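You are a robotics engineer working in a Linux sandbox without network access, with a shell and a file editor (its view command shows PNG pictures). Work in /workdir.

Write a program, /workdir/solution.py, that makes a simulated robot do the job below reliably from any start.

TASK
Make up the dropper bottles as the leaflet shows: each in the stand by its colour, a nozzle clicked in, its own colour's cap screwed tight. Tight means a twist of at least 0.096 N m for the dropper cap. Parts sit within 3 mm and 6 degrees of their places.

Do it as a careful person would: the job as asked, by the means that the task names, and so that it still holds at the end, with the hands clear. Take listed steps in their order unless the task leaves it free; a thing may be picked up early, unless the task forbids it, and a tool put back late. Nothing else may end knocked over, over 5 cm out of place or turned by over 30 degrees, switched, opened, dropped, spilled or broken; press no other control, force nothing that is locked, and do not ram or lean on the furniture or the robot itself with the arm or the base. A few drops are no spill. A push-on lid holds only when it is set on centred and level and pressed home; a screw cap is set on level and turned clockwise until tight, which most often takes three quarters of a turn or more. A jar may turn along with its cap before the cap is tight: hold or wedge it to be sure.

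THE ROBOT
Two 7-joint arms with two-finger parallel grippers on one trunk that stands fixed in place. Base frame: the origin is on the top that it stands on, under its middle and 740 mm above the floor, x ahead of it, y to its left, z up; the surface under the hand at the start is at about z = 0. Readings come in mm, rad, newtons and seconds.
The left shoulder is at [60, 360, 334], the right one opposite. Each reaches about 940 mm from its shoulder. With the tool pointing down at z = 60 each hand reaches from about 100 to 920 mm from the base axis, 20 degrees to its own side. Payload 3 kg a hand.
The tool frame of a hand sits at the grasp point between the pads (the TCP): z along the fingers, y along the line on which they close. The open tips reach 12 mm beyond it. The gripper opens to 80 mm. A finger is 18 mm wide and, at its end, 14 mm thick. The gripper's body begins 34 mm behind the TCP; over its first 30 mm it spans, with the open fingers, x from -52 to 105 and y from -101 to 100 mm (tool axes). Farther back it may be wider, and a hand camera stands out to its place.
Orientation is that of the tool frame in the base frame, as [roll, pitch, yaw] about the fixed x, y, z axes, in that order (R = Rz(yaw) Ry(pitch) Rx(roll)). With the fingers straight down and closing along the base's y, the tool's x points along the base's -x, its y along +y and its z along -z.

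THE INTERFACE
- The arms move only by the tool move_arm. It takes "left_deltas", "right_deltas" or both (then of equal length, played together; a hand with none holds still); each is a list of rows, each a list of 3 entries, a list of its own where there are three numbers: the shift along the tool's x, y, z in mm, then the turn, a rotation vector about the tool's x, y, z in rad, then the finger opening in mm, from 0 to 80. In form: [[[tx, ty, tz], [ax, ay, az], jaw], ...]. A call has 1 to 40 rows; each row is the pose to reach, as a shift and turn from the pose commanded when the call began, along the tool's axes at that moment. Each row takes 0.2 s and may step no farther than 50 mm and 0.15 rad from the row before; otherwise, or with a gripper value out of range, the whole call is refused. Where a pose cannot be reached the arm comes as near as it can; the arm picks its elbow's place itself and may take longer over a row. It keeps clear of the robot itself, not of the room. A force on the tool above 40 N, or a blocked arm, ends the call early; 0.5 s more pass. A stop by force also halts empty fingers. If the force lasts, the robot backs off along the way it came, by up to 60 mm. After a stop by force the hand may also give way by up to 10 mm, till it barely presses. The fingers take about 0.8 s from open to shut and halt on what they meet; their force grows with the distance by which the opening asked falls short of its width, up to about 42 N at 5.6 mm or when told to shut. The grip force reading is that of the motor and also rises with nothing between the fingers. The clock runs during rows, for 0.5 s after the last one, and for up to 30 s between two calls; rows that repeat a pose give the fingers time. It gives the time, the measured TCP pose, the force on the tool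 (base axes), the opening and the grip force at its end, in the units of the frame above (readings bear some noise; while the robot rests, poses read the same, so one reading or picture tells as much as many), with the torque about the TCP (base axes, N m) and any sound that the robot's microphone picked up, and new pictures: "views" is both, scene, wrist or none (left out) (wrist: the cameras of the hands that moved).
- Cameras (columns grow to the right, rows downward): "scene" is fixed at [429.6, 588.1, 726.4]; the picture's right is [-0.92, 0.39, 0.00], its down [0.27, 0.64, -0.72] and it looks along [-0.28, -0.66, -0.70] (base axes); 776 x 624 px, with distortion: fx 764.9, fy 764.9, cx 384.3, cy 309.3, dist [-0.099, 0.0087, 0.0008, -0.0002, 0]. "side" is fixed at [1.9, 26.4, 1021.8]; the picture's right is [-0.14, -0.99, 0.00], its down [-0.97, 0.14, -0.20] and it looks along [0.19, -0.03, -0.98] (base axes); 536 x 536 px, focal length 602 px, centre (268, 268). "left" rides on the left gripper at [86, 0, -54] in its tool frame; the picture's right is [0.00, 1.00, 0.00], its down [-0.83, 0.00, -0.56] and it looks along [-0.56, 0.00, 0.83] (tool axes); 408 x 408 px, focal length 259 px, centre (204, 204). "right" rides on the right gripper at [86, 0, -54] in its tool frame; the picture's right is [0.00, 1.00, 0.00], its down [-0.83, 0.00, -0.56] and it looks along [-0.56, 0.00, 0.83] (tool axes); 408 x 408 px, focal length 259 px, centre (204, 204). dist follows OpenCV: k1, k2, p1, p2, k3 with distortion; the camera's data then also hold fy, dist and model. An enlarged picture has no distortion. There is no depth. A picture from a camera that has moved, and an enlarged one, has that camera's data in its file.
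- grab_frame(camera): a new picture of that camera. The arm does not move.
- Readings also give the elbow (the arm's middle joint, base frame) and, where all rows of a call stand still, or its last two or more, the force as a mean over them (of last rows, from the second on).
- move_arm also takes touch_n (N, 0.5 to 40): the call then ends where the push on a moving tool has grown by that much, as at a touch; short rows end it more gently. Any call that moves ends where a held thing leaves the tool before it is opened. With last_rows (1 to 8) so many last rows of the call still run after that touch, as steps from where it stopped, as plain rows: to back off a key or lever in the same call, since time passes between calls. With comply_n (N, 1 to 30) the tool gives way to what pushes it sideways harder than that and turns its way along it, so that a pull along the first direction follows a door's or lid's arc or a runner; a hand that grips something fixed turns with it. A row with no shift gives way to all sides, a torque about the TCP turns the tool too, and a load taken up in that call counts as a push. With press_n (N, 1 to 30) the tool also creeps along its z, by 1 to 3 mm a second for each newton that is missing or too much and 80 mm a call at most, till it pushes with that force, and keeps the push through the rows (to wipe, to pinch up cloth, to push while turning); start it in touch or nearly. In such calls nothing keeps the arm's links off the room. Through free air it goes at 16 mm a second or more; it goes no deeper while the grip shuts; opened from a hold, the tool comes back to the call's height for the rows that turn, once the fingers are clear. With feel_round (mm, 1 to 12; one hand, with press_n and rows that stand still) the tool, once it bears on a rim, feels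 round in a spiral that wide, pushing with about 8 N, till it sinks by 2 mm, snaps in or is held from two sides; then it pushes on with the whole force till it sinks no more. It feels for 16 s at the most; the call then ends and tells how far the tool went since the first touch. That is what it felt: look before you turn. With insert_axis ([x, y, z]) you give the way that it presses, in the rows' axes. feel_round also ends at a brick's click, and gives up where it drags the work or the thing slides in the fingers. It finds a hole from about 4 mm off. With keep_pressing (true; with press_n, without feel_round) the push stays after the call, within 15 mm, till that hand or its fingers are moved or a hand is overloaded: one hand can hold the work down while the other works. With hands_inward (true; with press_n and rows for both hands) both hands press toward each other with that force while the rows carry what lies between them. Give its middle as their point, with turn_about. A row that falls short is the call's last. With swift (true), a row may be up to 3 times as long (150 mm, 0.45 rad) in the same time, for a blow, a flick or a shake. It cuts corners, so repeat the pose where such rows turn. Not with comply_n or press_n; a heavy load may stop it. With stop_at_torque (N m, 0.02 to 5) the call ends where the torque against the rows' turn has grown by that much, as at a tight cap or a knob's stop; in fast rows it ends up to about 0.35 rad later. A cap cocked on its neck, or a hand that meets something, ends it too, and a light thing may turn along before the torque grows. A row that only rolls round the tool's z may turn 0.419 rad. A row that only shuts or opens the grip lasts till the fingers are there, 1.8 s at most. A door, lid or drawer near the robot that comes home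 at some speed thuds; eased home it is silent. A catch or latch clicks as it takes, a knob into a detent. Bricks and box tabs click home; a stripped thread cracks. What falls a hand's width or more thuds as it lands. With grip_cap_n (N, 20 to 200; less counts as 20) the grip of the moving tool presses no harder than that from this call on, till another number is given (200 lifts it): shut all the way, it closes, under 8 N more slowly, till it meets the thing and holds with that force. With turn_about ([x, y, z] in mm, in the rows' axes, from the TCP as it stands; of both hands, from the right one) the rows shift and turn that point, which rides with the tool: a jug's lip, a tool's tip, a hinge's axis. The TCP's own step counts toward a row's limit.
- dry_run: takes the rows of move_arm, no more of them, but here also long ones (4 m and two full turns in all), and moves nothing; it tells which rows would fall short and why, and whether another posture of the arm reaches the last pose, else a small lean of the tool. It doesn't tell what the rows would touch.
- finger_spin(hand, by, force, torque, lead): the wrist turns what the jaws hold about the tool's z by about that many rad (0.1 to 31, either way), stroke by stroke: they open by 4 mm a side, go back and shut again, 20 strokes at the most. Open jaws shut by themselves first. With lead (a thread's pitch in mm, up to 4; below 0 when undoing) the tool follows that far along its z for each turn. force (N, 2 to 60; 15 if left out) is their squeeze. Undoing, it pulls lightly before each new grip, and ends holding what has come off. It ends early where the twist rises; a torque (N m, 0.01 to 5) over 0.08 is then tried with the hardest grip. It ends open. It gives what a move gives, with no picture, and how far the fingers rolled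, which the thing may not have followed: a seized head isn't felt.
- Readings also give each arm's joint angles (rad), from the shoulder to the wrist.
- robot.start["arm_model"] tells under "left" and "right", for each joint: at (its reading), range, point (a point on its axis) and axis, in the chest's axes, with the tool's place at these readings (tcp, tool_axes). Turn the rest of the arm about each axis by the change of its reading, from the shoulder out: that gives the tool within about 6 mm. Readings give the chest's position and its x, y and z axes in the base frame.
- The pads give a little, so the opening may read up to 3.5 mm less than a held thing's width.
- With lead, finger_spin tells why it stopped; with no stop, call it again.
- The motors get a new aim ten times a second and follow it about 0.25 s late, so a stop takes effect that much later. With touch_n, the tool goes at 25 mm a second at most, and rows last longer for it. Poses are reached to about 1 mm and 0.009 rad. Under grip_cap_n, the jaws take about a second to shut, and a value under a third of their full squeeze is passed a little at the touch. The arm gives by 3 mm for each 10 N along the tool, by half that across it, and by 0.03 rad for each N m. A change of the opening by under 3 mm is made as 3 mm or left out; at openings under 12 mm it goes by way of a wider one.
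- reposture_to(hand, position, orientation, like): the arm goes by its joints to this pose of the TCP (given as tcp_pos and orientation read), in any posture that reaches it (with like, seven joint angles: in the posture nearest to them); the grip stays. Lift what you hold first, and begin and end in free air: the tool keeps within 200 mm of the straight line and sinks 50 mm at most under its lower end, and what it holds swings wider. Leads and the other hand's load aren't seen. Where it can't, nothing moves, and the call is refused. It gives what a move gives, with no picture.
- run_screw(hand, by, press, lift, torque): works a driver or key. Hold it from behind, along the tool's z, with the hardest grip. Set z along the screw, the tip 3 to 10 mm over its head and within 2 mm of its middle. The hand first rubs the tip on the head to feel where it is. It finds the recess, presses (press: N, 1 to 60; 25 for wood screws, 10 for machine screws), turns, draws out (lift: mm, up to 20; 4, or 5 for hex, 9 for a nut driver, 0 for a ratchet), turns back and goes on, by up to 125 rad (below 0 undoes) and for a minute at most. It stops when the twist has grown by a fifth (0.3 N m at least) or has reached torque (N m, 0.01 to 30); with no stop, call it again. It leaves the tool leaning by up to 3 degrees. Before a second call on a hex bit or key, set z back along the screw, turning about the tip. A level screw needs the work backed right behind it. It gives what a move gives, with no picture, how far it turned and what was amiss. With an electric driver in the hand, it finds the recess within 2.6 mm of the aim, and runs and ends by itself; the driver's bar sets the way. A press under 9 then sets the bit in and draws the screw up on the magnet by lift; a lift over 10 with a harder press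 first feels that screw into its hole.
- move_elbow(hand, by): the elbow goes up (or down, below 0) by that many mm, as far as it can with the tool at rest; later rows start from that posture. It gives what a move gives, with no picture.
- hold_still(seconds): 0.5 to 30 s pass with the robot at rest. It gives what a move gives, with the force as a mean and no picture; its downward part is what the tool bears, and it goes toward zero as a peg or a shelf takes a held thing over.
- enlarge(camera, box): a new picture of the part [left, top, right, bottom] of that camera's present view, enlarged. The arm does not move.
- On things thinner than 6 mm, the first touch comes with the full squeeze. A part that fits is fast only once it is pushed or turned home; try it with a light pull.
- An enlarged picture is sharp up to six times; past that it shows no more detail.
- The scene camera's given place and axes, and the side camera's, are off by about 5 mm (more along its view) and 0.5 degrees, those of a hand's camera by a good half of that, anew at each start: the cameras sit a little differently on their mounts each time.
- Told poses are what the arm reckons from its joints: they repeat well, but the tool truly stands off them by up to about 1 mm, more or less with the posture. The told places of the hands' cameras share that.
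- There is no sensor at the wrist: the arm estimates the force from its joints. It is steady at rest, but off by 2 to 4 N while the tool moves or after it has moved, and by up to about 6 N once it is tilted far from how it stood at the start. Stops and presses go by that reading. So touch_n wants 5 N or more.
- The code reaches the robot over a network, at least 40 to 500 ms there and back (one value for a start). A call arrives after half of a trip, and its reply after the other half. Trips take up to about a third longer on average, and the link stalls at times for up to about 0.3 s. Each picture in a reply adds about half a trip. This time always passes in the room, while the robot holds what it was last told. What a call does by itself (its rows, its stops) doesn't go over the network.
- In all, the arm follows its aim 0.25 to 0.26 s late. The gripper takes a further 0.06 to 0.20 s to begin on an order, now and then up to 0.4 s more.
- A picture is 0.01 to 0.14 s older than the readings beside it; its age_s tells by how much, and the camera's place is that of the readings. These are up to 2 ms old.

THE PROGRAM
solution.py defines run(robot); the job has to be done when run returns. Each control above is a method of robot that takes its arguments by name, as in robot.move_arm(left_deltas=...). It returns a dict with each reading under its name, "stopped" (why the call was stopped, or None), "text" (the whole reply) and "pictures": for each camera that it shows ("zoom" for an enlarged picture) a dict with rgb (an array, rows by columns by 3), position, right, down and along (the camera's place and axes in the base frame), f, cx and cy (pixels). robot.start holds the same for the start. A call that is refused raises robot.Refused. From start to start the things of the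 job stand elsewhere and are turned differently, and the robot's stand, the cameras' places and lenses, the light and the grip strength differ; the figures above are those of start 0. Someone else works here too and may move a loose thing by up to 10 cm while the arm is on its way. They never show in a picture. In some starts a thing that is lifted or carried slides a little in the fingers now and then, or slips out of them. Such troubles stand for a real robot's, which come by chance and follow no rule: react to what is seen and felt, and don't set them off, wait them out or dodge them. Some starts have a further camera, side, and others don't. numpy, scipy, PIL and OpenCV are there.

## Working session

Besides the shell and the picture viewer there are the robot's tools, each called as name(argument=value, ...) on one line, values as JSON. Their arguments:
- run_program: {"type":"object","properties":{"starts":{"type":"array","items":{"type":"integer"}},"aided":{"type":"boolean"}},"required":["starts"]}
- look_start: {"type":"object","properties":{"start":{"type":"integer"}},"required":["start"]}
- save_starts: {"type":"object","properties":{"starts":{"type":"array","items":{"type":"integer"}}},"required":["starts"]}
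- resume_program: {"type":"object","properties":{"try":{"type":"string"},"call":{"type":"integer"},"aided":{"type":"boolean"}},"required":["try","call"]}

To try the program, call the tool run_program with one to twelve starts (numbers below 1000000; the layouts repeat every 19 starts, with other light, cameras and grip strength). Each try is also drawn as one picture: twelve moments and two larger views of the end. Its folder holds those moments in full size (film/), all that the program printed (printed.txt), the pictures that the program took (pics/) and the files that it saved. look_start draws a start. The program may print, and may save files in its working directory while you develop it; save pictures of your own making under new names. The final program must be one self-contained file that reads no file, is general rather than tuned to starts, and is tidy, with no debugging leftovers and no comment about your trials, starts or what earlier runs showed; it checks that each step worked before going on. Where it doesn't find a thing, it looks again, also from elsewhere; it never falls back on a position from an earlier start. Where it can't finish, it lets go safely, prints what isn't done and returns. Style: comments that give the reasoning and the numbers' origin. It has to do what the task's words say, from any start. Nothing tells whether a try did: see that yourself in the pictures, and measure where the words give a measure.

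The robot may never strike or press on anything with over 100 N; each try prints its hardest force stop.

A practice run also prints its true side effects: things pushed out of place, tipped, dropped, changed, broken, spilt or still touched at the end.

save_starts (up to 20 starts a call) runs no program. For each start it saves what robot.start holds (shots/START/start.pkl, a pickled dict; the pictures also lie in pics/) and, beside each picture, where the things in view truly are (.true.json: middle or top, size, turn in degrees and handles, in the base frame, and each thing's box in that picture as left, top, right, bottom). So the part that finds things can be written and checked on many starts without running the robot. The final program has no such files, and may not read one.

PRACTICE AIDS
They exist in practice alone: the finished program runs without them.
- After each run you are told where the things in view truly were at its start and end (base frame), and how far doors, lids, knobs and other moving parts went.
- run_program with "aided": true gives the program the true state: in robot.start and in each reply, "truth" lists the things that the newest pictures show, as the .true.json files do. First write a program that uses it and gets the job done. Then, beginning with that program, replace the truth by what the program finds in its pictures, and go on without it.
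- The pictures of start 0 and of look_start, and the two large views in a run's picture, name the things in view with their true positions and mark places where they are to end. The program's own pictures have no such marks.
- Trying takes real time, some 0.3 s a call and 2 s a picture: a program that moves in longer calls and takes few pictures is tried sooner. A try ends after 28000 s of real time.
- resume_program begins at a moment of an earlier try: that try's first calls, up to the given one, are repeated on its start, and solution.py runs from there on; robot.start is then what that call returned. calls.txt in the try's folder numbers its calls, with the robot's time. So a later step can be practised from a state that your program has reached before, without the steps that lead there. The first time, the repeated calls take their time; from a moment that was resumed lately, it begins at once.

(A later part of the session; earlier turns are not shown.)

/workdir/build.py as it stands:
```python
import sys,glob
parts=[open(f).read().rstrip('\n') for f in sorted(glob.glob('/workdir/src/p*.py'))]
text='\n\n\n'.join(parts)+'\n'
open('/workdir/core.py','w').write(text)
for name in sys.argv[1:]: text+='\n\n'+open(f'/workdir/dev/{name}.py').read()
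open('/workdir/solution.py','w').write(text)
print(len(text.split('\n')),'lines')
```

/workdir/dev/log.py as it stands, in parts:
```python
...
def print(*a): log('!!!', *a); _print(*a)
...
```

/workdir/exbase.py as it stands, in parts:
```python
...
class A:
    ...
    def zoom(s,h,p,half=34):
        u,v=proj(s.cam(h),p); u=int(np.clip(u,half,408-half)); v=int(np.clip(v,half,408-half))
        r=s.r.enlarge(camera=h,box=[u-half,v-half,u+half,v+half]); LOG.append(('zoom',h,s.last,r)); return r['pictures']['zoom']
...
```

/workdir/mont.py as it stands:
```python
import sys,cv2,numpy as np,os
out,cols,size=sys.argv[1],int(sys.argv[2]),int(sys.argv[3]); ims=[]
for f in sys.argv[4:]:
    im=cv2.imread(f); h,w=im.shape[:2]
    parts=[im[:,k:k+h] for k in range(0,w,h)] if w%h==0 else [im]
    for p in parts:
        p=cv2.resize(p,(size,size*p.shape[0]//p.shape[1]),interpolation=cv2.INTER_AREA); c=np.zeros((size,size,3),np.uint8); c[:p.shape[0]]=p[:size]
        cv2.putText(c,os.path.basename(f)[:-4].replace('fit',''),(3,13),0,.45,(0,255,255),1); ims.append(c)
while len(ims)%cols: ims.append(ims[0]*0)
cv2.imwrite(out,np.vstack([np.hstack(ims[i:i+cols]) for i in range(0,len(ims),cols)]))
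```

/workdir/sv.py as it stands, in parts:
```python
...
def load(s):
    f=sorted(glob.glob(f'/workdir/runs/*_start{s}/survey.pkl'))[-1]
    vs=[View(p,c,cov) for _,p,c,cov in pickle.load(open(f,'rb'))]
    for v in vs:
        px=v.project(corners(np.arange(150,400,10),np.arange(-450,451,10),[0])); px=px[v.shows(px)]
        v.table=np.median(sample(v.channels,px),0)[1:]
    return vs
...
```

run_program(starts=[40,44])

```text
start 40: the program ran to its end; ended at 1037 s after 676 calls; force stops 0; side effects: none; picture: runs/058_start40/film.png
truly, at the start (base frame, mm): bottle stand middle [368.0, 42.0, 13.0], turned -118.0 degrees; paint bottle middle [329.0, 236.0, 39.0], turned -64.0 degrees; paint bottle middle [436.0, 192.0, 39.0], turned 87.0 degrees; paint bottle middle [234.0, 31.0, 39.0], turned 86.0 degrees; dropper nozzle middle [148.0, -57.0, 6.0], turned -152.0 degrees; dropper cap middle [386.0, -292.0, 13.0], turned 40.0 degrees; dropper nozzle middle [343.0, -211.0, 6.0], turned -112.0 degrees; dropper cap middle [274.0, -299.0, 13.0], turned 141.0 degrees; dropper nozzle middle [431.0, -164.0, 6.0], turned -180.0 degrees; dropper cap middle [215.0, -212.0, 13.0], turned -67.0 degrees; dropper leaflet middle [599.0, 20.0, 133.0], turned -86.0 degrees; paint pot middle [630.0, -470.0, 44.0], turned -93.0 degrees; box lid middle [595.0, 460.0, 147.0], turned -90.0 degrees; nozzle holder middle [330.0, -175.0, 8.0], turned -90.0 degrees; paint pot middle [580.0, -560.0, 44.0], turned -66.0 degrees; storage box middle [595.0, 460.0, 76.0], turned -90.0 degrees
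truly, at the end (base frame, mm): bottle stand middle [368.0, 42.0, 13.0], turned -118.0 degrees; paint bottle middle [329.0, 236.0, 39.0], turned -64.0 degrees; paint bottle middle [436.0, 192.0, 39.0], turned 87.0 degrees; paint bottle middle [234.0, 31.0, 39.0], turned 86.0 degrees; dropper nozzle middle [148.0, -57.0, 6.0], turned -152.0 degrees; dropper cap middle [374.0, -361.0, 13.0], turned -81.0 degrees; dropper nozzle middle [462.0, -239.0, 6.0], turned 160.0 degrees; dropper cap middle [274.0, -299.0, 13.0], turned 141.0 degrees; dropper nozzle middle [431.0, -164.0, 6.0], turned -180.0 degrees; dropper cap middle [215.0, -212.0, 13.0], turned -67.0 degrees
FAILED nozzle skew 0 share 1 rake -29 tip 0.00 width 16.7 the nozzle slipped out of the left hand moved 30
HELD nozzle skew 90 share 1 rake 20 tip -0.99 width 33.4 30.2 axis [ 0.92 -0.29 -0.27] at [ 452. -236.    6.]
HELD nozzle skew 45 share 1 rake -27 tip 0.61 width 20.1 15.1 axis [ 0.8   0.54 -0.27] at [ 457. -236.    6.]
HELD nozzle skew 0 share 0.5 rake -14 tip -0.00 width 16.7 15.1 axis [ 0.65  0.72 -0.26] at [ 463. -237.    7.]
HELD nozzle skew 20 share 1 rake -29 tip -0.26 width 16.7 14.5 axis [ 0.28  0.92 -0.27] at [ 466. -231.    6.]
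HELD nozzle skew 70 share 1 rake 21 tip 0.97 width 33.0 31.6 axis [ 0.25  0.93 -0.26] at [ 459. -241.    6.]
HELD nozzle skew 45 share 0.5 rake -13 tip -0.61 width 20.1 16.2 axis [ 0.47  0.85 -0.26] at [ 463. -239.    7.]
HELD cap skew 0 share 1 rake -24 tip -0.00 width 25.9 24.6 axis [-0.1 -1.   0. ] at [ 368. -358.   13.]
HELD cap skew 90 share 1 rake 15 tip -1.00 width 43.0 42.9 axis [-0.09 -1.    0.  ] at [ 378. -360.   13.]
HELD cap skew 45 share 1 rake -14 tip -0.61 width 45.8 24.6 axis [-0.68 -0.73 -0.  ] at [ 383. -362.   13.]
HELD cap skew 0 share 0.5 rake -12 tip 0.00 width 25.9 24.6 axis [-0.68 -0.74  0.  ] at [ 378. -358.   13.]
HELD cap skew 20 share 1 rake -21 tip -0.26 width 31.8 24.6 axis [-0.85 -0.53 -0.  ] at [ 375. -363.   13.]
HELD cap skew 70 share 1 rake 13 tip -0.97 width 47.7 43.2 axis [-0.7  -0.71 -0.  ] at [ 377. -357.   13.]
HELD cap skew 45 share 0.5 rake 7 tip -0.61 width 45.8 24.6 axis [-0.99 -0.16 -0.  ] at [ 375. -361.   13.]

start 44: the program ran to its end; ended at 937 s after 636 calls; force stops 0; side effects: none; picture: runs/058_start44/film.png
truly, at the start (base frame, mm): bottle stand middle [257.0, 11.0, 13.0], turned -154.0 degrees; paint bottle middle [90.0, 156.0, 39.0], turned -97.0 degrees; paint bottle middle [446.0, 189.0, 39.0], turned -82.0 degrees; paint bottle middle [287.0, 207.0, 39.0], turned 149.0 degrees; dropper nozzle middle [417.0, 10.0, 6.0], turned 158.0 degrees; dropper cap middle [488.0, -328.0, 13.0], turned 4.0 degrees; dropper nozzle middle [456.0, -127.0, 6.0], turned -50.0 degrees; dropper cap middle [206.0, -234.0, 13.0], turned 48.0 degrees; dropper nozzle middle [476.0, -268.0, 6.0], turned -62.0 degrees; dropper cap middle [378.0, -305.0, 13.0], turned -96.0 degrees; box lid middle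 [595.0, 460.0, 147.0], turned -90.0 degrees; storage box middle [595.0, 460.0, 76.0], turned -90.0 degrees; paint pot middle [630.0, -470.0, 44.0], turned -93.0 degrees; dropper leaflet middle [609.0, 6.0, 133.0], turned -88.0 degrees; paint pot middle [580.0, -560.0, 44.0], turned -66.0 degrees; nozzle holder middle [330.0, -175.0, 8.0], turned -90.0 degrees
truly, at the end (base frame, mm): bottle stand middle [257.0, 11.0, 13.0], turned -154.0 degrees; paint bottle middle [90.0, 156.0, 39.0], turned -97.0 degrees; paint bottle middle [446.0, 189.0, 39.0], turned -82.0 degrees; paint bottle middle [287.0, 207.0, 39.0], turned 149.0 degrees; dropper nozzle middle [417.0, 10.0, 6.0], turned 158.0 degrees; dropper cap middle [488.0, -328.0, 13.0], turned 4.0 degrees; dropper nozzle middle [456.0, -127.0, 6.0], turned -50.0 degrees; dropper cap middle [206.0, -234.0, 13.0], turned 48.0 degrees; dropper nozzle middle [466.0, -241.0, 6.0], turned 3.0 degrees; dropper cap middle [341.0, -357.0, 13.0], turned 118.0 degrees
HELD nozzle skew 0 share 1 rake -29 tip 0.00 width 16.7 14.6 axis [ 0.95  0.14 -0.27] at [ 469. -238.    6.]
HELD nozzle skew 90 share 1 rake -20 tip -0.99 width 33.3 19.3 axis [ 0.66  0.7  -0.27] at [ 465. -239.    6.]
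HELD nozzle skew 45 share 1 rake 27 tip 0.61 width 20.0 15.3 axis [ 0.96 -0.07 -0.27] at [ 459. -246.    6.]
HELD nozzle skew 0 share 0.5 rake 14 tip -0.00 width 16.7 15.1 axis [ 0.91 -0.34 -0.26] at [ 462. -242.    7.]
FAILED nozzle skew 20 share 1 rake 29 tip -0.26 width 16.6 the left hand did not get hold of the nozzle moved 29
HELD nozzle skew 70 share 1 rake -21 tip 0.97 width 33.0 31.9 axis [ 0.77 -0.58 -0.27] at [ 458. -242.    6.]
HELD nozzle skew 45 share 0.5 rake 13 tip -0.61 width 20.1 18.7 axis [ 0.71 -0.65 -0.27] at [ 465. -241.    6.]
HELD cap skew 0 share 1 rake 24 tip -0.00 width 25.9 24.7 axis [-0.63  0.78  0.01] at [ 340. -360.   13.]
HELD cap skew 90 share 1 rake -15 tip 1.00 width 43.2 43.0 axis [-0.62  0.79  0.01] at [ 340. -360.   13.]
HELD cap skew 45 share 1 rake 14 tip 0.61 width 45.8 24.7 axis [-0.97  0.23  0.  ] at [ 338. -361.   13.]
HELD cap skew 0 share 0.5 rake 12 tip -0.00 width 25.9 24.7 axis [-0.97  0.24  0.  ] at [ 340. -359.   13.]
HELD cap skew 20 share 1 rake 21 tip 0.26 width 31.8 24.7 axis [-1.   -0.03  0.  ] at [ 340. -365.   13.]
HELD cap skew 70 share 1 rake -13 tip 0.97 width 47.7 43.7 axis [-0.99  0.17 -0.  ] at [ 340. -362.   13.]
HELD cap skew 45 share 0.5 rake -7 tip 0.61 width 45.8 24.7 axis [-0.88 -0.47 -0.  ] at [ 341. -357.   13.]
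```

```bash
cd /workdir && diff -r src_bak_053 src; python build.py && awk 'length>120' solution.py | wc -l; python -m pyflakes solution.py 2>&1 | head; timeout 500 python -u t_mock.py q 19 27 37 14
```

```text
diff -r src_bak_053/p2_shapes.py src/p2_shapes.py
11c11
< CAP_RADIUS, CAP_HALF, CAP_BORE = 13., 21.5, 9.
---
> CAP_RADIUS, CAP_HALF = 13., 21.5
17c17
< HOLDER_HALF, HOLDER_HEIGHT, HOLE_PITCH = (67.5, 25.), 16., 45.
---
> HOLDER_HALF, HOLDER_HEIGHT = (67.5, 25.), 16.
diff -r src_bak_053/p3_vision.py src/p3_vision.py
156d155
< FREE = (30, 30, 30, 1, 1, 1)
diff -r src_bak_053/p5_find.py src/p5_find.py
61c61
<         lid = cv2.dilate((lid.filled(0) > 0.2).astype(np.uint8), np.ones((5, 5)))
---
>         lid, box = cv2.dilate((lid.filled(0) > 0.2).astype(np.uint8), np.ones((5, 5))), np.zeros_like(cells)
64c64
<                 cv2.fillConvexPoly(cells, cv2.convexHull(patch), 1)
---
>                 cv2.fillConvexPoly(box, cv2.convexHull(patch), 1)
66c66,68
<         self.distances = CELL * cv2.distanceTransform(1 - cells, cv2.DIST_L2, 5)
---
>         self.rest, outside, inside = (CELL * cv2.distanceTransform(gaps, cv2.DIST_L2, 5).clip(0, 1000)
>                                       for gaps in (1 - cells, 1 - box, box))
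>         self.box = outside - inside
68a71
>         """The box's walls draw in under its lid, which begins 136 mm up: by 30 mm at the foot, of which 25 count."""
70c73,75
<         return np.hypot(self.distances[cells[..., 0], cells[..., 1]], np.maximum(points[..., 2] - self.HEIGHT, 0))
---
>         cells, height = (cells[..., 0], cells[..., 1]), points[..., 2]
>         aside = np.minimum(self.rest[cells], self.box[cells] + np.interp(height, (0, 130), (25, 0)))
>         return np.hypot(np.maximum(aside, 0), np.maximum(height - self.HEIGHT, 0))
302c307
<         self.free = free & (self.clutter.distances > 9) & ~covered(self.stand.blocks(), 2)
---
>         self.free = free & (self.clutter.distance(PLAN) > 9) & ~covered(self.stand.blocks(), 2)
diff -r src_bak_053/p6_plan.py src/p6_plan.py
19,22c19
< # use: 'fit' if the part can be put in with this grasp, 'give' if it can be handed over, 'move' if only set down again.
< # hold: the tool's pose in the part's frame. Costs have no unit; at 5 or so a thing is only just possible.
< Grasp = namedtuple('Grasp', 'use hold width opening cost')
< Way = namedtuple('Way', 'cost arm grasp joints')
---
> Way = namedtuple('Way', 'cost arm grasp joints')       # costs have no unit; at 5 or so a thing is only just possible
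25a23,32
> class Grasp(namedtuple('Grasp', 'use hold width opening cost rake')):
>     """use: 'fit' if the part can be put in so, 'give' if it can be handed over, 'move' if only set down again.
> 
>     hold: the tool's pose in the part's frame. rake: how far the closing fingers have to draw the part there.
>     """
> 
>     def on(self, part):
>         return part.place @ self.hold @ shift(y=self.rake)
> 
> 
105,108c112,123
<     """All grasps for these uses, whether or not there is room: with 6 mm of play a side, or with 3 if need be."""
<     found = itertools.chain(direct_grasps(part), moving_grasps(part) if 'move' in uses else ())
<     return [Grasp(use, hold, width, width + play, cost + extra)
<             for use, hold, width, cost in found if use in uses for play, extra in ((12, 0), (6, 1.5))]
---
>     """All grasps for these uses, whether or not there is room: with 6 mm of play a side, or with 3 if need be.
> 
>     As a last resort the hand stays aside with its jaws wide, and one finger rakes the part over the table to the other.
>     """
>     options, shares = [], (-1, -0.5, 0.5, 1) if part.lowest < 3 else ()
>     for use, hold, width, cost in itertools.chain(direct_grasps(part), moving_grasps(part) if 'move' in uses else ()):
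>         ways = [(12, 0, 0), (6, 1.5, 0)] if use in uses else []
>         if use == 'move':
>             ways += [(6, 6 + 4 * abs(share), share * (74 - width) / 2) for share in shares]
>         options += [Grasp(use, hold, width, width + play + 2 * abs(rake), cost + extra, rake)
>                     for play, extra, rake in ways]
>     return options
155a171,176
> def can_rake(part, grasp, blocks):
>     """Whether the fingers have a free way as they close, tried in steps of their own thickness."""
>     openings = np.arange(grasp.width + 6, grasp.opening, 2 * 14)
>     return hand_room([grasp.on(part)] * len(openings), openings, blocks)[0].min() > 1.5
> 
> 
160c181
<     joints, costs = postures(arm, [approach_path(part.place @ grasp.hold) for grasp in options],
---
>     joints, costs = postures(arm, [approach_path(grasp.on(part)) for grasp in options],
163c184,185
<             for grasp, posture, cost in zip(options, joints, costs) if np.isfinite(cost)]
---
>             for grasp, posture, cost in zip(options, joints, costs)
>             if np.isfinite(cost) and (not grasp.rake or can_rake(part, grasp, blocks))]
diff -r src_bak_053/p7_job.py src/p7_job.py
242c242
<                     gaps = (apart(part.place @ way.grasp.hold, tool) for tool in self.failures)
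---
>                     gaps = (apart(way.grasp.on(part), tool) for tool in self.failures)
292c292
<             needed = hand_blocks(part.place @ way.grasp.hold, way.grasp.opening)
---
>             needed = hand_blocks(way.grasp.on(part), way.grasp.opening)
313c313
<             if not self.relocate(bottle, hand_blocks(part.place @ ways[0].grasp.hold, ways[0].grasp.opening)):
---
>             if not self.relocate(bottle, hand_blocks(ways[0].grasp.on(part), ways[0].grasp.opening)):
324c324
<         goal = part.place @ grasp.hold
---
>         goal = grasp.on(part)
335,336c335,336
<             alike = [option for option in grasps(part, [grasp.use])
<                      if abs(option.opening - arm.jaw) < 1.5 and turned_by(part.place @ option.hold, goal) < 0.15]
---
>             alike = [option for option in grasps(part, [grasp.use]) if abs(option.opening - arm.jaw) < 1.5
>                      and abs(option.rake - grasp.rake) < 3 and turned_by(option.on(part), goal) < 0.15]
341c341
<             goal = part.place @ grasp.hold
---
>             goal = grasp.on(part)
405c405
<                 if any(self.good_places(way.arm, load, way.grasp.opening, others, needed)):
---
>                 if any(self.good_places(way.arm, load, way.grasp.width + 12, others, needed)):
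2202 lines
0
python3.13: No module named pyflakes
there is no free way for the left arm; planning anew
== 19 ok 49 
   yellow cap[ 257. -365.] l:move/43/3.3 >>>PUT[ 460. -320.] 
   nozzle[ 137. -170.] l:move/33/4.2 >>>PUT[300.  80.] 
   nozzle[326. -87.] l:move/17/1.8 >>>>>>PUT[300. 120.] 
== 27 ok 33 
   nozzle[356. -54.] l:move/32/3.8 >>>>PUT[ 340. -360.] 
== 37 ok 43 
   nozzle[ 263. -169.] l:move/17/0.3 >>>>PUT[380. 240.] 
   nozzle[ 342. -179.] l:move/13/3.5 >>>>PUT[420. 160.] 
== 14 ok 53 
   red cap[ 346. -383.] l:move/26/0.4 >>>PUT[ 380. -360.] 
   nozzle[ 369. -184.] l:move/31/3.8 >>>>PUT[340. 120.] 
   nozzle[ 154. -246.] l:move/29/4.4 >>>PUT[340. 280.] 
   yellow cap[ 248. -323.] l:move/28/1.3 >>>>>PUT[380.  40.] 
   blue cap[ 413. -223.] l:move/32/2.0 >>>PUT[380. 200.] 
```

```bash
cd /workdir && timeout 500 python -u t_mock.py v 19 | cut -c1-150; mkdir -p /tmp/old && cp runs/057_start75/solution.py /tmp/old/core.py && cp t_mock.py sv.py layouts.py /tmp/old/ && mkdir -p /tmp/old/v && cp v/old/world19.pkl /tmp/old/v/ && cd /tmp/old && timeout 300 python -u t_mock.py v 19 | cut -c1-150
```

```text
there is no free way for the left arm; planning anew
== 19 ok 45 
   yellow cap[ 257. -365.] l:move/43/3.3 >>>PUT[ 460. -320.] 
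   nozzle[ 137. -170.] l:move/33/4.0 >>>
   nozzle[ 137. -170.] l:move/33/4.2 >>>PUT[300.  80.] 
   blue bottle[237. 222.] r:fit/34/0.3 >>>
   yellow bottle[321. 211.] r:fit/34/0.3 >
   red bottle[128. 237.] r:fit/34/5.0 >>>
   nozzle[300.  80.] r:give/12/0.3 >>>meet[330. -10. 106.] >>>>>
   nozzle[ 366. -227.] l:give/12/0.3 >>>meet[330.  10. 106.] >>>>>>>>>
   nozzle[326. -87.] l:move/17/1.8 >>>>>>PUT[300. 120.] 
   nozzle[300. 120.] l:give/12/3.4 >>>meet[330.  80. 106.] >>>>>
   yellow cap[ 460. -320.] l:give/26/0.3 >>>>meet[ 385. -271.  156.] >>>>>>>>roll5.1 
   blue cap[ 252. -272.] l:give/26/1.8 >>meet[330.  10. 106.] >>>>>>>roll5.0 
   red cap[ 356. -293.] l:give/26/0.5 >>>meet[ 385. -271.  156.] >>>>>>>roll5.1 >
there is no free way for the left arm; planning anew
== 19 ok 45 
   yellow cap[ 257. -365.] l:move/43/3.3 >>>PUT[ 460. -320.] 
   nozzle[ 137. -170.] l:move/33/4.0 >>>
   nozzle[ 137. -170.] l:move/33/4.2 >>>PUT[300.  80.] 
   blue bottle[237. 222.] r:fit/34/0.3 >>>
   yellow bottle[321. 211.] r:fit/34/0.3 >
   red bottle[128. 237.] r:fit/34/5.0 >>>
   nozzle[300.  80.] r:give/12/0.3 >>>meet[330. -10. 106.] >>>>>
   nozzle[ 366. -227.] l:give/12/0.3 >>>meet[330.  10. 106.] >>>>>>>>>
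   nozzle[326. -87.] l:move/17/1.8 >>>>>>PUT[300. 120.] 
   nozzle[300. 120.] l:give/12/3.4 >>>meet[330.  80. 106.] >>>>>
   yellow cap[ 460. -320.] l:give/26/0.3 >>>>meet[ 385. -271.  156.] >>>>>>>>roll5.1 
   blue cap[ 252. -272.] l:give/26/1.8 >>meet[330.  10. 106.] >>>>>>>roll5.0 
   red cap[ 356. -293.] l:give/26/0.5 >>>meet[ 385. -271.  156.] >>>>>>>roll5.1 >
```

```bash
cd /workdir && rm -rf src_bak_059 && cp -r src src_bak_059 && md5sum solution.py && tail -3 solution.py
```

```text
590badc008418b13ff07c1ec7a55ccc7  solution.py
            print(setback)
    left = [f'{colour} {kind}' for colour in COLOURS for kind in job.table.due(colour)]
    print('Not done: ' + ', '.join(left) if left else 'All three bottles are made up.')
```

run_program(starts=[87,88,79,80,83,94])

```text
start 87: the program ran to its end; ended at 1579 s after 1276 calls; force stops 0; side effects: none; picture: runs/059_start87/film.png
truly, at the start (base frame, mm): bottle stand middle [257.0, -13.0, 13.0], turned 15.0 degrees; paint bottle middle [185.0, 174.0, 39.0], turned 67.0 degrees; paint bottle middle [416.0, 88.0, 39.0], turned 156.0 degrees; paint bottle middle [255.0, 145.0, 39.0], turned -48.0 degrees; dropper nozzle middle [228.0, -269.0, 6.0], turned 69.0 degrees; dropper cap middle [528.0, -289.0, 13.0], turned 120.0 degrees; dropper nozzle middle [392.0, -309.0, 6.0], turned -124.0 degrees; dropper cap middle [174.0, -201.0, 13.0], turned -47.0 degrees; dropper nozzle middle [421.0, -79.0, 6.0], turned 81.0 degrees; dropper cap middle [398.0, -357.0, 13.0], turned -22.0 degrees; dropper leaflet middle [604.0, -15.0, 133.0], turned -93.0 degrees; nozzle holder middle [330.0, -225.0, 8.0], turned -90.0 degrees; box lid middle [595.0, 410.0, 147.0], turned -90.0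 degrees; paint pot middle [630.0, -520.0, 44.0], turned -93.0 degrees; paint pot middle [580.0, -610.0, 44.0], turned -66.0 degrees; storage box middle [595.0, 410.0, 76.0], turned -90.0 degrees
truly, at the end (base frame, mm): bottle stand middle [258.0, -13.0, 13.0], turned 15.0 degrees; paint bottle middle [194.0, -20.0, 43.0], turned 103.0 degrees; paint bottle middle [256.0, -3.0, 43.0], turned 105.0 degrees; paint bottle middle [317.0, 13.0, 43.0], turned -165.0 degrees; dropper nozzle middle [194.0, -21.0, 92.0], turned 161.0 degrees; dropper cap middle [194.0, -20.0, 90.0], turned 177.0 degrees; dropper nozzle middle [317.0, 13.0, 92.0], turned 180.0 degrees; dropper cap middle [256.0, -3.0, 90.0], turned 45.0 degrees; dropper nozzle middle [255.0, -4.0, 92.0], turned 151.0 degrees; dropper cap middle [317.0, 13.0, 90.0], turned -149.0 degrees
the yellow bottle has slid in the left hand; planning anew
the yellow bottle slipped out of the left hand; looking again
the blue cap is no longer where it was; looking again
All three bottles are made up.

start 88: the program ran to its end; ended at 1424 s after 1170 calls; force stops 0; side effects: none; picture: runs/059_start88/film.png
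truly, at the start (base frame, mm): bottle stand middle [257.0, 141.0, 13.0], turned -175.0 degrees; paint bottle middle [359.0, 273.0, 39.0], turned 120.0 degrees; paint bottle middle [411.0, 148.0, 39.0], turned -79.0 degrees; paint bottle middle [267.0, 267.0, 39.0], turned -159.0 degrees; dropper nozzle middle [106.0, 35.0, 6.0], turned -163.0 degrees; dropper cap middle [415.0, -178.0, 13.0], turned 22.0 degrees; dropper nozzle middle [302.0, 30.0, 26.0], turned -88.0 degrees; dropper cap middle [201.0, -87.0, 13.0], turned -15.0 degrees; dropper nozzle middle [469.0, -21.0, 6.0], turned -3.0 degrees; dropper cap middle [320.0, -99.0, 13.0], turned -95.0 degrees; box lid middle [595.0, 560.0, 147.0], turned -90.0 degrees; storage box middle [595.0, 560.0, 76.0], turned -90.0 degrees; dropper leaflet middle [610.0, 79.0, 133.0], turned -90.0 degrees; paint pot middle [630.0, -370.0, 44.0], turned -93.0 degrees; nozzle holder middle [302.0, 30.0, 8.0], turned -88.0 degrees
truly, at the end (base frame, mm): bottle stand middle [257.0, 143.0, 13.0], turned -175.0 degrees; paint bottle middle [322.0, 138.0, 43.0], turned 4.0 degrees; paint bottle middle [258.0, 133.0, 43.0], turned -85.0 degrees; paint bottle middle [194.0, 128.0, 43.0], turned 4.0 degrees; dropper nozzle middle [322.0, 139.0, 92.0], turned -147.0 degrees; dropper cap middle [322.0, 138.0, 90.0], turned -146.0 degrees; dropper nozzle middle [194.0, 128.0, 92.0], turned -69.0 degrees; dropper cap middle [258.0, 133.0, 90.0], turned 64.0 degrees; dropper nozzle middle [258.0, 133.0, 92.0], turned -157.0 degrees; dropper cap middle [194.0, 128.0, 90.0], turned 80.0 degrees
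the red nozzle is no longer in its place; looking again
the red nozzle is no longer in its place; looking again
All three bottles are made up.

start 79: the program ran to its end; ended at 1620 s after 1082 calls; force stops 0; side effects: none; picture: runs/059_start79/film.png
truly, at the start (base frame, mm): bottle stand middle [311.0, 5.0, 13.0], turned -90.0 degrees; paint bottle middle [95.0, 80.0, 39.0], turned -172.0 degrees; paint bottle middle [276.0, 207.0, 39.0], turned 44.0 degrees; paint bottle middle [205.0, 67.0, 39.0], turned 20.0 degrees; dropper nozzle middle [210.0, -149.0, 6.0], turned 144.0 degrees; dropper cap middle [401.0, -243.0, 13.0], turned 9.0 degrees; dropper nozzle middle [285.0, -220.0, 6.0], turned 165.0 degrees; dropper cap middle [190.0, -294.0, 13.0], turned -9.0 degrees; dropper nozzle middle [414.0, 11.0, 6.0], turned 45.0 degrees; dropper cap middle [271.0, -319.0, 13.0], turned 173.0 degrees; dropper leaflet middle [549.0, -19.0, 133.0], turned -89.0 degrees; nozzle holder middle [330.0, -175.0, 8.0], turned -90.0 degrees; box lid middle [595.0, 460.0, 147.0], turned -90.0 degrees; paint pot middle [630.0, -470.0, 44.0], turned -93.0 degrees; storage box middle [595.0, 460.0, 76.0], turned -90.0 degrees; paint pot middle [580.0, -560.0, 44.0], turned -66.0 degrees
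truly, at the end (base frame, mm): bottle stand middle [312.0, 6.0, 13.0], turned -90.0 degrees; paint bottle middle [322.0, 69.0, 43.0], turned -90.0 degrees; paint bottle middle [322.0, 6.0, 43.0], turned 0.0 degrees; paint bottle middle [322.0, -58.0, 43.0], turned 90.0 degrees; dropper nozzle middle [322.0, 69.0, 92.0], turned -152.0 degrees; dropper cap middle [322.0, 69.0, 90.0], turned 44.0 degrees; dropper nozzle middle [322.0, 7.0, 92.0], turned 180.0 degrees; dropper cap middle [322.0, 6.0, 90.0], turned 59.0 degrees; dropper nozzle middle [323.0, -58.0, 92.0], turned 166.0 degrees; dropper cap middle [322.0, -58.0, 90.0], turned 76.0 degrees
All three bottles are made up.

start 80: the program ran to its end; ended at 1654 s after 1095 calls; force stops 0; side effects: none; picture: runs/059_start80/film.png
truly, at the start (base frame, mm): bottle stand middle [305.0, 58.0, 13.0], turned -19.0 degrees; paint bottle middle [145.0, 209.0, 39.0], turned -179.0 degrees; paint bottle middle [375.0, 171.0, 39.0], turned 7.0 degrees; paint bottle middle [245.0, 205.0, 39.0], turned -113.0 degrees; dropper nozzle middle [199.0, -96.0, 13.0], turned -147.0 degrees; dropper cap middle [386.0, -271.0, 13.0], turned -54.0 degrees; dropper nozzle middle [244.0, -180.0, 6.0], turned -2.0 degrees; dropper cap middle [85.0, -122.0, 13.0], turned 138.0 degrees; dropper nozzle middle [410.0, -192.0, 6.0], turned -61.0 degrees; dropper cap middle [301.0, -230.0, 13.0], turned -138.0 degrees; dropper leaflet middle [536.0, 71.0, 133.0], turned -90.0 degrees; paint pot middle [580.0, -420.0, 44.0], turned -93.0 degrees; paint pot middle [530.0, -510.0, 44.0], turned -66.0 degrees; box lid middle [545.0, 510.0, 147.0], turned -90.0 degrees; storage box middle [545.0, 510.0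, 76.0], turned -90.0 degrees
truly, at the end (base frame, mm): bottle stand middle [306.0, 58.0, 13.0], turned -19.0 degrees; paint bottle middle [248.0, 89.0, 43.0], turned 161.0 degrees; paint bottle middle [309.0, 68.0, 43.0], turned -21.0 degrees; paint bottle middle [370.0, 47.0, 43.0], turned 69.0 degrees; dropper nozzle middle [309.0, 68.0, 92.0], turned -170.0 degrees; dropper cap middle [248.0, 89.0, 90.0], turned 56.0 degrees; dropper nozzle middle [248.0, 89.0, 92.0], turned 178.0 degrees; dropper cap middle [309.0, 68.0, 90.0], turned -157.0 degrees; dropper nozzle middle [370.0, 47.0, 92.0], turned -155.0 degrees; dropper cap middle [370.0, 47.0, 90.0], turned 54.0 degrees
the red cap has slid in the right hand; planning anew
All three bottles are made up.

start 83: the program ran to its end; ended at 1303 s after 941 calls; force stops 0; side effects: none; picture: runs/059_start83/film.png
truly, at the start (base frame, mm): bottle stand middle [291.0, 14.0, 13.0], turned 177.0 degrees; paint bottle middle [403.0, 207.0, 39.0], turned -21.0 degrees; paint bottle middle [341.0, 150.0, 39.0], turned -157.0 degrees; paint bottle middle [232.0, 210.0, 39.0], turned -87.0 degrees; dropper nozzle middle [123.0, -116.0, 6.0], turned 164.0 degrees; dropper cap middle [373.0, -278.0, 13.0], turned 129.0 degrees; dropper nozzle middle [250.0, -136.0, 6.0], turned -109.0 degrees; dropper cap middle [233.0, -269.0, 13.0], turned -67.0 degrees; dropper nozzle middle [438.0, -191.0, 26.0], turned -83.0 degrees; dropper cap middle [247.0, -203.0, 13.0], turned 78.0 degrees; dropper leaflet middle [566.0, 70.0, 133.0], turned -87.0 degrees; nozzle holder middle [393.0, -196.0, 8.0], turned -83.0 degrees; paint pot middle [630.0, -470.0, 44.0], turned -93.0 degrees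; paint pot middle [580.0, -560.0, 44.0], turned -66.0 degrees; box lid middle [595.0, 460.0, 147.0], turned -90.0 degrees; storage box middle [595.0, 460.0, 76.0], turned -90.0 degrees
truly, at the end (base frame, mm): bottle stand middle [292.0, 16.0, 13.0], turned 177.0 degrees; paint bottle middle [356.0, 3.0, 43.0], turned -3.0 degrees; paint bottle middle [292.0, 6.0, 43.0], turned 177.0 degrees; paint bottle middle [227.0, 10.0, 43.0], turned 86.0 degrees; dropper nozzle middle [356.0, 3.0, 92.0], turned 180.0 degrees; dropper cap middle [356.0, 3.0, 90.0], turned 56.0 degrees; dropper nozzle middle [292.0, 7.0, 92.0], turned 176.0 degrees; dropper cap middle [292.0, 6.0, 90.0], turned 57.0 degrees; dropper nozzle middle [227.0, 10.0, 92.0], turned -39.0 degrees; dropper cap middle [227.0, 10.0, 90.0], turned 70.0 degrees
All three bottles are made up.

start 94: the program ran to its end; ended at 1577 s after 1005 calls; force stops 0; side effects: none; picture: runs/059_start94/film.png
truly, at the start (base frame, mm): bottle stand middle [265.0, -68.0, 13.0], turned -6.0 degrees; paint bottle middle [247.0, 227.0, 39.0], turned 86.0 degrees; paint bottle middle [364.0, 83.0, 39.0], turned 97.0 degrees; paint bottle middle [301.0, 47.0, 39.0], turned 131.0 degrees; dropper nozzle middle [263.0, -170.0, 6.0], turned -78.0 degrees; dropper cap middle [430.0, -331.0, 13.0], turned -121.0 degrees; dropper nozzle middle [342.0, -179.0, 6.0], turned 1.0 degrees; dropper cap middle [180.0, -171.0, 13.0], turned -164.0 degrees; dropper nozzle middle [404.0, -34.0, 6.0], turned 146.0 degrees; dropper cap middle [353.0, -327.0, 13.0], turned -44.0 degrees; dropper leaflet middle [606.0, -122.0, 133.0], turned -87.0 degrees; paint pot middle [630.0, -520.0, 44.0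], turned -93.0 degrees; box lid middle [595.0, 410.0, 147.0], turned -90.0 degrees; paint pot middle [580.0, -610.0, 44.0], turned -66.0 degrees; storage box middle [595.0, 410.0, 76.0], turned -90.0 degrees; nozzle holder middle [330.0, -225.0, 8.0], turned -90.0 degrees
truly, at the end (base frame, mm): bottle stand middle [266.0, -68.0, 13.0], turned -6.0 degrees; paint bottle middle [203.0, -51.0, 43.0], turned 174.0 degrees; paint bottle middle [267.0, -58.0, 43.0], turned -7.0 degrees; paint bottle middle [331.0, -65.0, 43.0], turned -99.0 degrees; dropper nozzle middle [330.0, -65.0, 92.0], turned 170.0 degrees; dropper cap middle [203.0, -51.0, 90.0], turned -157.0 degrees; dropper nozzle middle [202.0, -51.0, 92.0], turned 171.0 degrees; dropper cap middle [267.0, -58.0, 90.0], turned 64.0 degrees; dropper nozzle middle [267.0, -59.0, 92.0], turned 170.0 degrees; dropper cap middle [331.0, -65.0, 90.0], turned 53.0 degrees
All three bottles are made up.
```

```bash
cd /workdir && ls runs/059_start88/film | tr '\n' ' '; cat > ends.py <<'E'
"""Crops round the stand of the last scene/large views of each try in a batch."""
import sys,glob,cv2,numpy as np
ims=[]
for d in sorted(glob.glob(f'runs/{sys.argv[1]}_start*')):
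    im=cv2.imread(d+'/film.png'); ims.append((d,im)); 
print(ims[0][1].shape)
E
python ends.py 059; python - <<'E'
import json,glob,os
fs=sorted(glob.glob('/workdir/runs/059_start88/pics/*.json'),key=lambda f:int(os.path.basename(f).split('_')[0]))
L=[(int(os.path.basename(f).split('_')[0]),os.path.basename(f).split('_')[1][:-5],json.load(open(f))) for f in fs]
for i,(k,n,j) in enumerate(L):
    if n=='left' and k>200 and L[i-1][2]['position'][2]<400:
        for kk,nn,jj in L[i-8:i]: print(kk,nn,[round(x) for x in jj['position']],[round(x,2) for x in jj['along']])
        print()
E
```

```text
00_0s.png 01_58s.png 02_94s.png 03_164s.png 04_232s.png 05_356s.png 06_491s.png 07_711s.png 08_830s.png 09_1026s.png 10_1197s.png 11_1424s.png (1000, 1280, 3)
597 zoom [506, -142, 162] [-0.52, -0.21, -0.83]
601 zoom [504, -143, 117] [-0.52, -0.21, -0.83]
604 zoom [504, -144, 88] [-0.52, -0.21, -0.83]
632 zoom [389, -177, 166] [-0.0, 0.98, -0.19]
635 zoom [390, -146, 132] [-0.0, 0.98, -0.18]
638 zoom [389, -124, 114] [-0.0, 0.98, -0.2]
660 zoom [357, 214, 225] [-0.24, -0.51, -0.83]
670 zoom [505, -241, 185] [-0.56, 0.0, -0.83]

840 zoom [190, 186, 164] [0.44, -0.35, -0.83]
856 zoom [342, 157, 164] [-0.54, -0.17, -0.82]
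859 zoom [294, 209, 224] [-0.24, -0.5, -0.83]
865 zoom [462, -314, 186] [-0.28, 0.48, -0.83]
868 zoom [463, -314, 141] [-0.28, 0.48, -0.83]
871 zoom [463, -314, 112] [-0.28, 0.48, -0.83]
887 zoom [358, 215, 225] [-0.24, -0.51, -0.83]
896 zoom [494, -198, 185] [-0.49, -0.28, -0.83]
```

View /workdir/runs/059_start88/film.png

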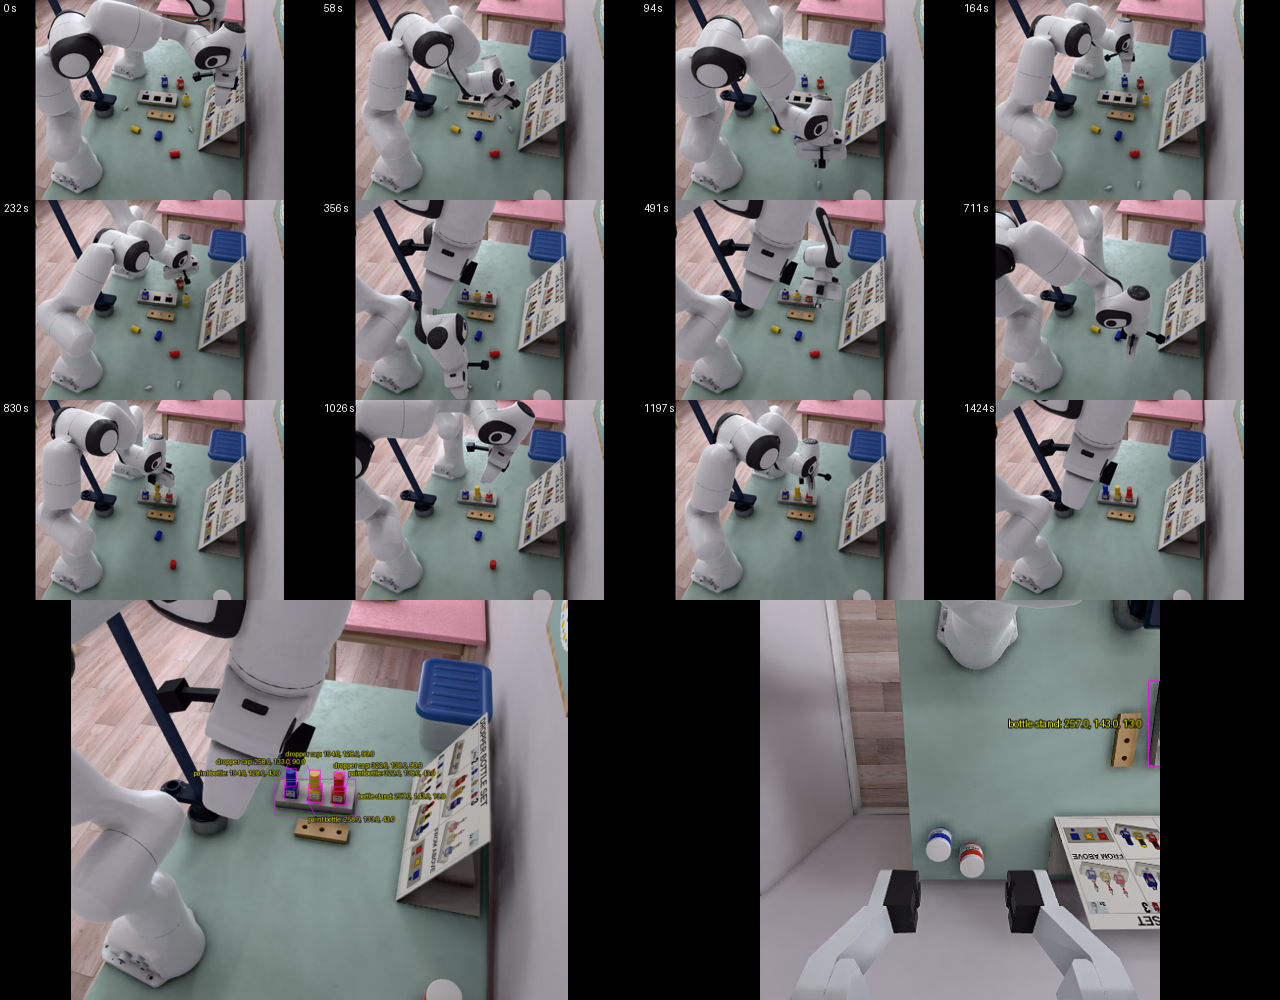

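```bash
cd /workdir && python - <<'E'
import json,glob,os
fs=sorted(glob.glob('/workdir/runs/059_start88/pics/*zoom.json'),key=lambda f:int(os.path.basename(f).split('_')[0]))
for f in fs:
    k=int(os.path.basename(f).split('_')[0]); j=json.load(open(f))
    if k>655 and 215<j['position'][2]<235: print(k,[round(x) for x in j['position']],[round(x,2) for x in j['along']])
E
P=runs/059_start88/pics; python mont.py /tmp/m88.png 3 420 $P/660_zoom.png $P/859_zoom.png $P/887_zoom.png; sed -n '/^def fit/,/^def sweep/p' src/p3_vision.py; grep -n "^def \|^class " src/p3_vision.py
```

```text
660 [357, 214, 225] [-0.24, -0.51, -0.83]
776 [294, 209, 224] [-0.24, -0.51, -0.83]
777 [294, 209, 224] [-0.24, -0.51, -0.83]
859 [294, 209, 224] [-0.24, -0.5, -0.83]
887 [358, 215, 225] [-0.24, -0.51, -0.83]
981 [358, 216, 224] [-0.24, -0.51, -0.83]
982 [358, 216, 225] [-0.24, -0.51, -0.83]
1069 [358, 214, 225] [-0.24, -0.5, -0.83]
1138 [210, 212, 225] [-0.1, -0.55, -0.83]
1139 [210, 212, 225] [-0.1, -0.55, -0.83]
1231 [208, 212, 225] [-0.1, -0.55, -0.83]
def fit(views, shape, place, spread=FLAT, reach=3., blocks=(), axes=np.eye(3)):
    """Move a shape until its outline lies on the edges in all views.

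    spread tells how far it may be off in shift and turn along axes; reach is the first search range in mm.
    What the blocks hide is left out. Gives the pose and the share of the outline that has an edge under it.
    """
    basis = np.kron(np.eye(2), axes) * np.array(spread, float)
    moved = np.zeros(6)
    for share in (1, 0.6, 0.35, 0.2, 0.12):
        matches = []
        for view in views:
            points, pixels, normals = outline(view, shape, place, blocks)
            if len(points):
                scale = view.scale(carry(place, shape.middle))
                span = max(reach * share * scale, 2)
                offsets, slopes = find_edges(view.channels, pixels, normals, span)
                matches.append((view, points, pixels + offsets[:, None] * normals, normals,
                                np.minimum(slopes / (2 * EDGE), 1), scale, span))
        for _ in range(3):
            pivot = carry(place, shape.middle)
            normal, pull = np.eye(6), -moved
            for view, points, edges, normals, trust, scale, span in matches:
                points = carry(place, points)
                pixels = view.project(points)
                misses = ((edges - pixels) * normals).sum(1)
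                slant = ((pixels - view.centre) * normals).sum(1) / view.focal
                pushes = np.c_[normals, -slant] @ view.camera[:3, :3].T * (view.focal / view.depth(points))[:, None]
                rows = np.c_[pushes, np.cross(points - pivot, pushes)] @ basis
                # Cauchy weights drop stray edges. Neighbours err alike, so a point counts as good to 0.4 mm only.
                weights = trust / (1 + (misses / (0.3 * span)) ** 2) / (1 + (0.4 * scale) ** 2)
                normal = normal + rows.T @ (rows * weights[:, None])
                pull = pull + rows.T @ (weights * misses)
            step = np.linalg.solve(normal, pull)
            moved = moved + step
            step = basis @ step
            place = shift(*pivot + step[:3]) @ turn(step[3:]) @ shift(*-pivot) @ place
    return place, support(views, shape, place, blocks)


def support(views, shape, place, blocks=()):
    """The share of the outline that has an edge within a third of a mm (a pixel at least)."""
    hits = [np.zeros(0)]
    for view in views:
        _, pixels, normals = outline(view, shape, place, blocks)
        if len(pixels):
            near = max(view.scale(carry(place, shape.middle)) / 3, 1)
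            offsets, slopes = find_edges(view.channels, pixels, normals, 2.5 * near)
            hits.append((np.abs(offsets) < near) & (slopes > EDGE))
    hits = np.concatenate(hits)
    return hits.sum() / max(len(hits), 30)


def sweep(view, likeness, shape, places, radius):
3:class View:
89:def ramp(values, low, high):
93:def sample(image, pixels):
100:def sides(hull):
106:def outside(hull, pixels):
113:def outline(view, shape, place, blocks=()):
138:def find_edges(image, pixels, normals, reach):
159:def fit(views, shape, place, spread=FLAT, reach=3., blocks=(), axes=np.eye(3)):
198:def support(views, shape, place, blocks=()):
211:def sweep(view, likeness, shape, places, radius):
249:def finger_lines(opening):
262:def calibrate(shots):
```

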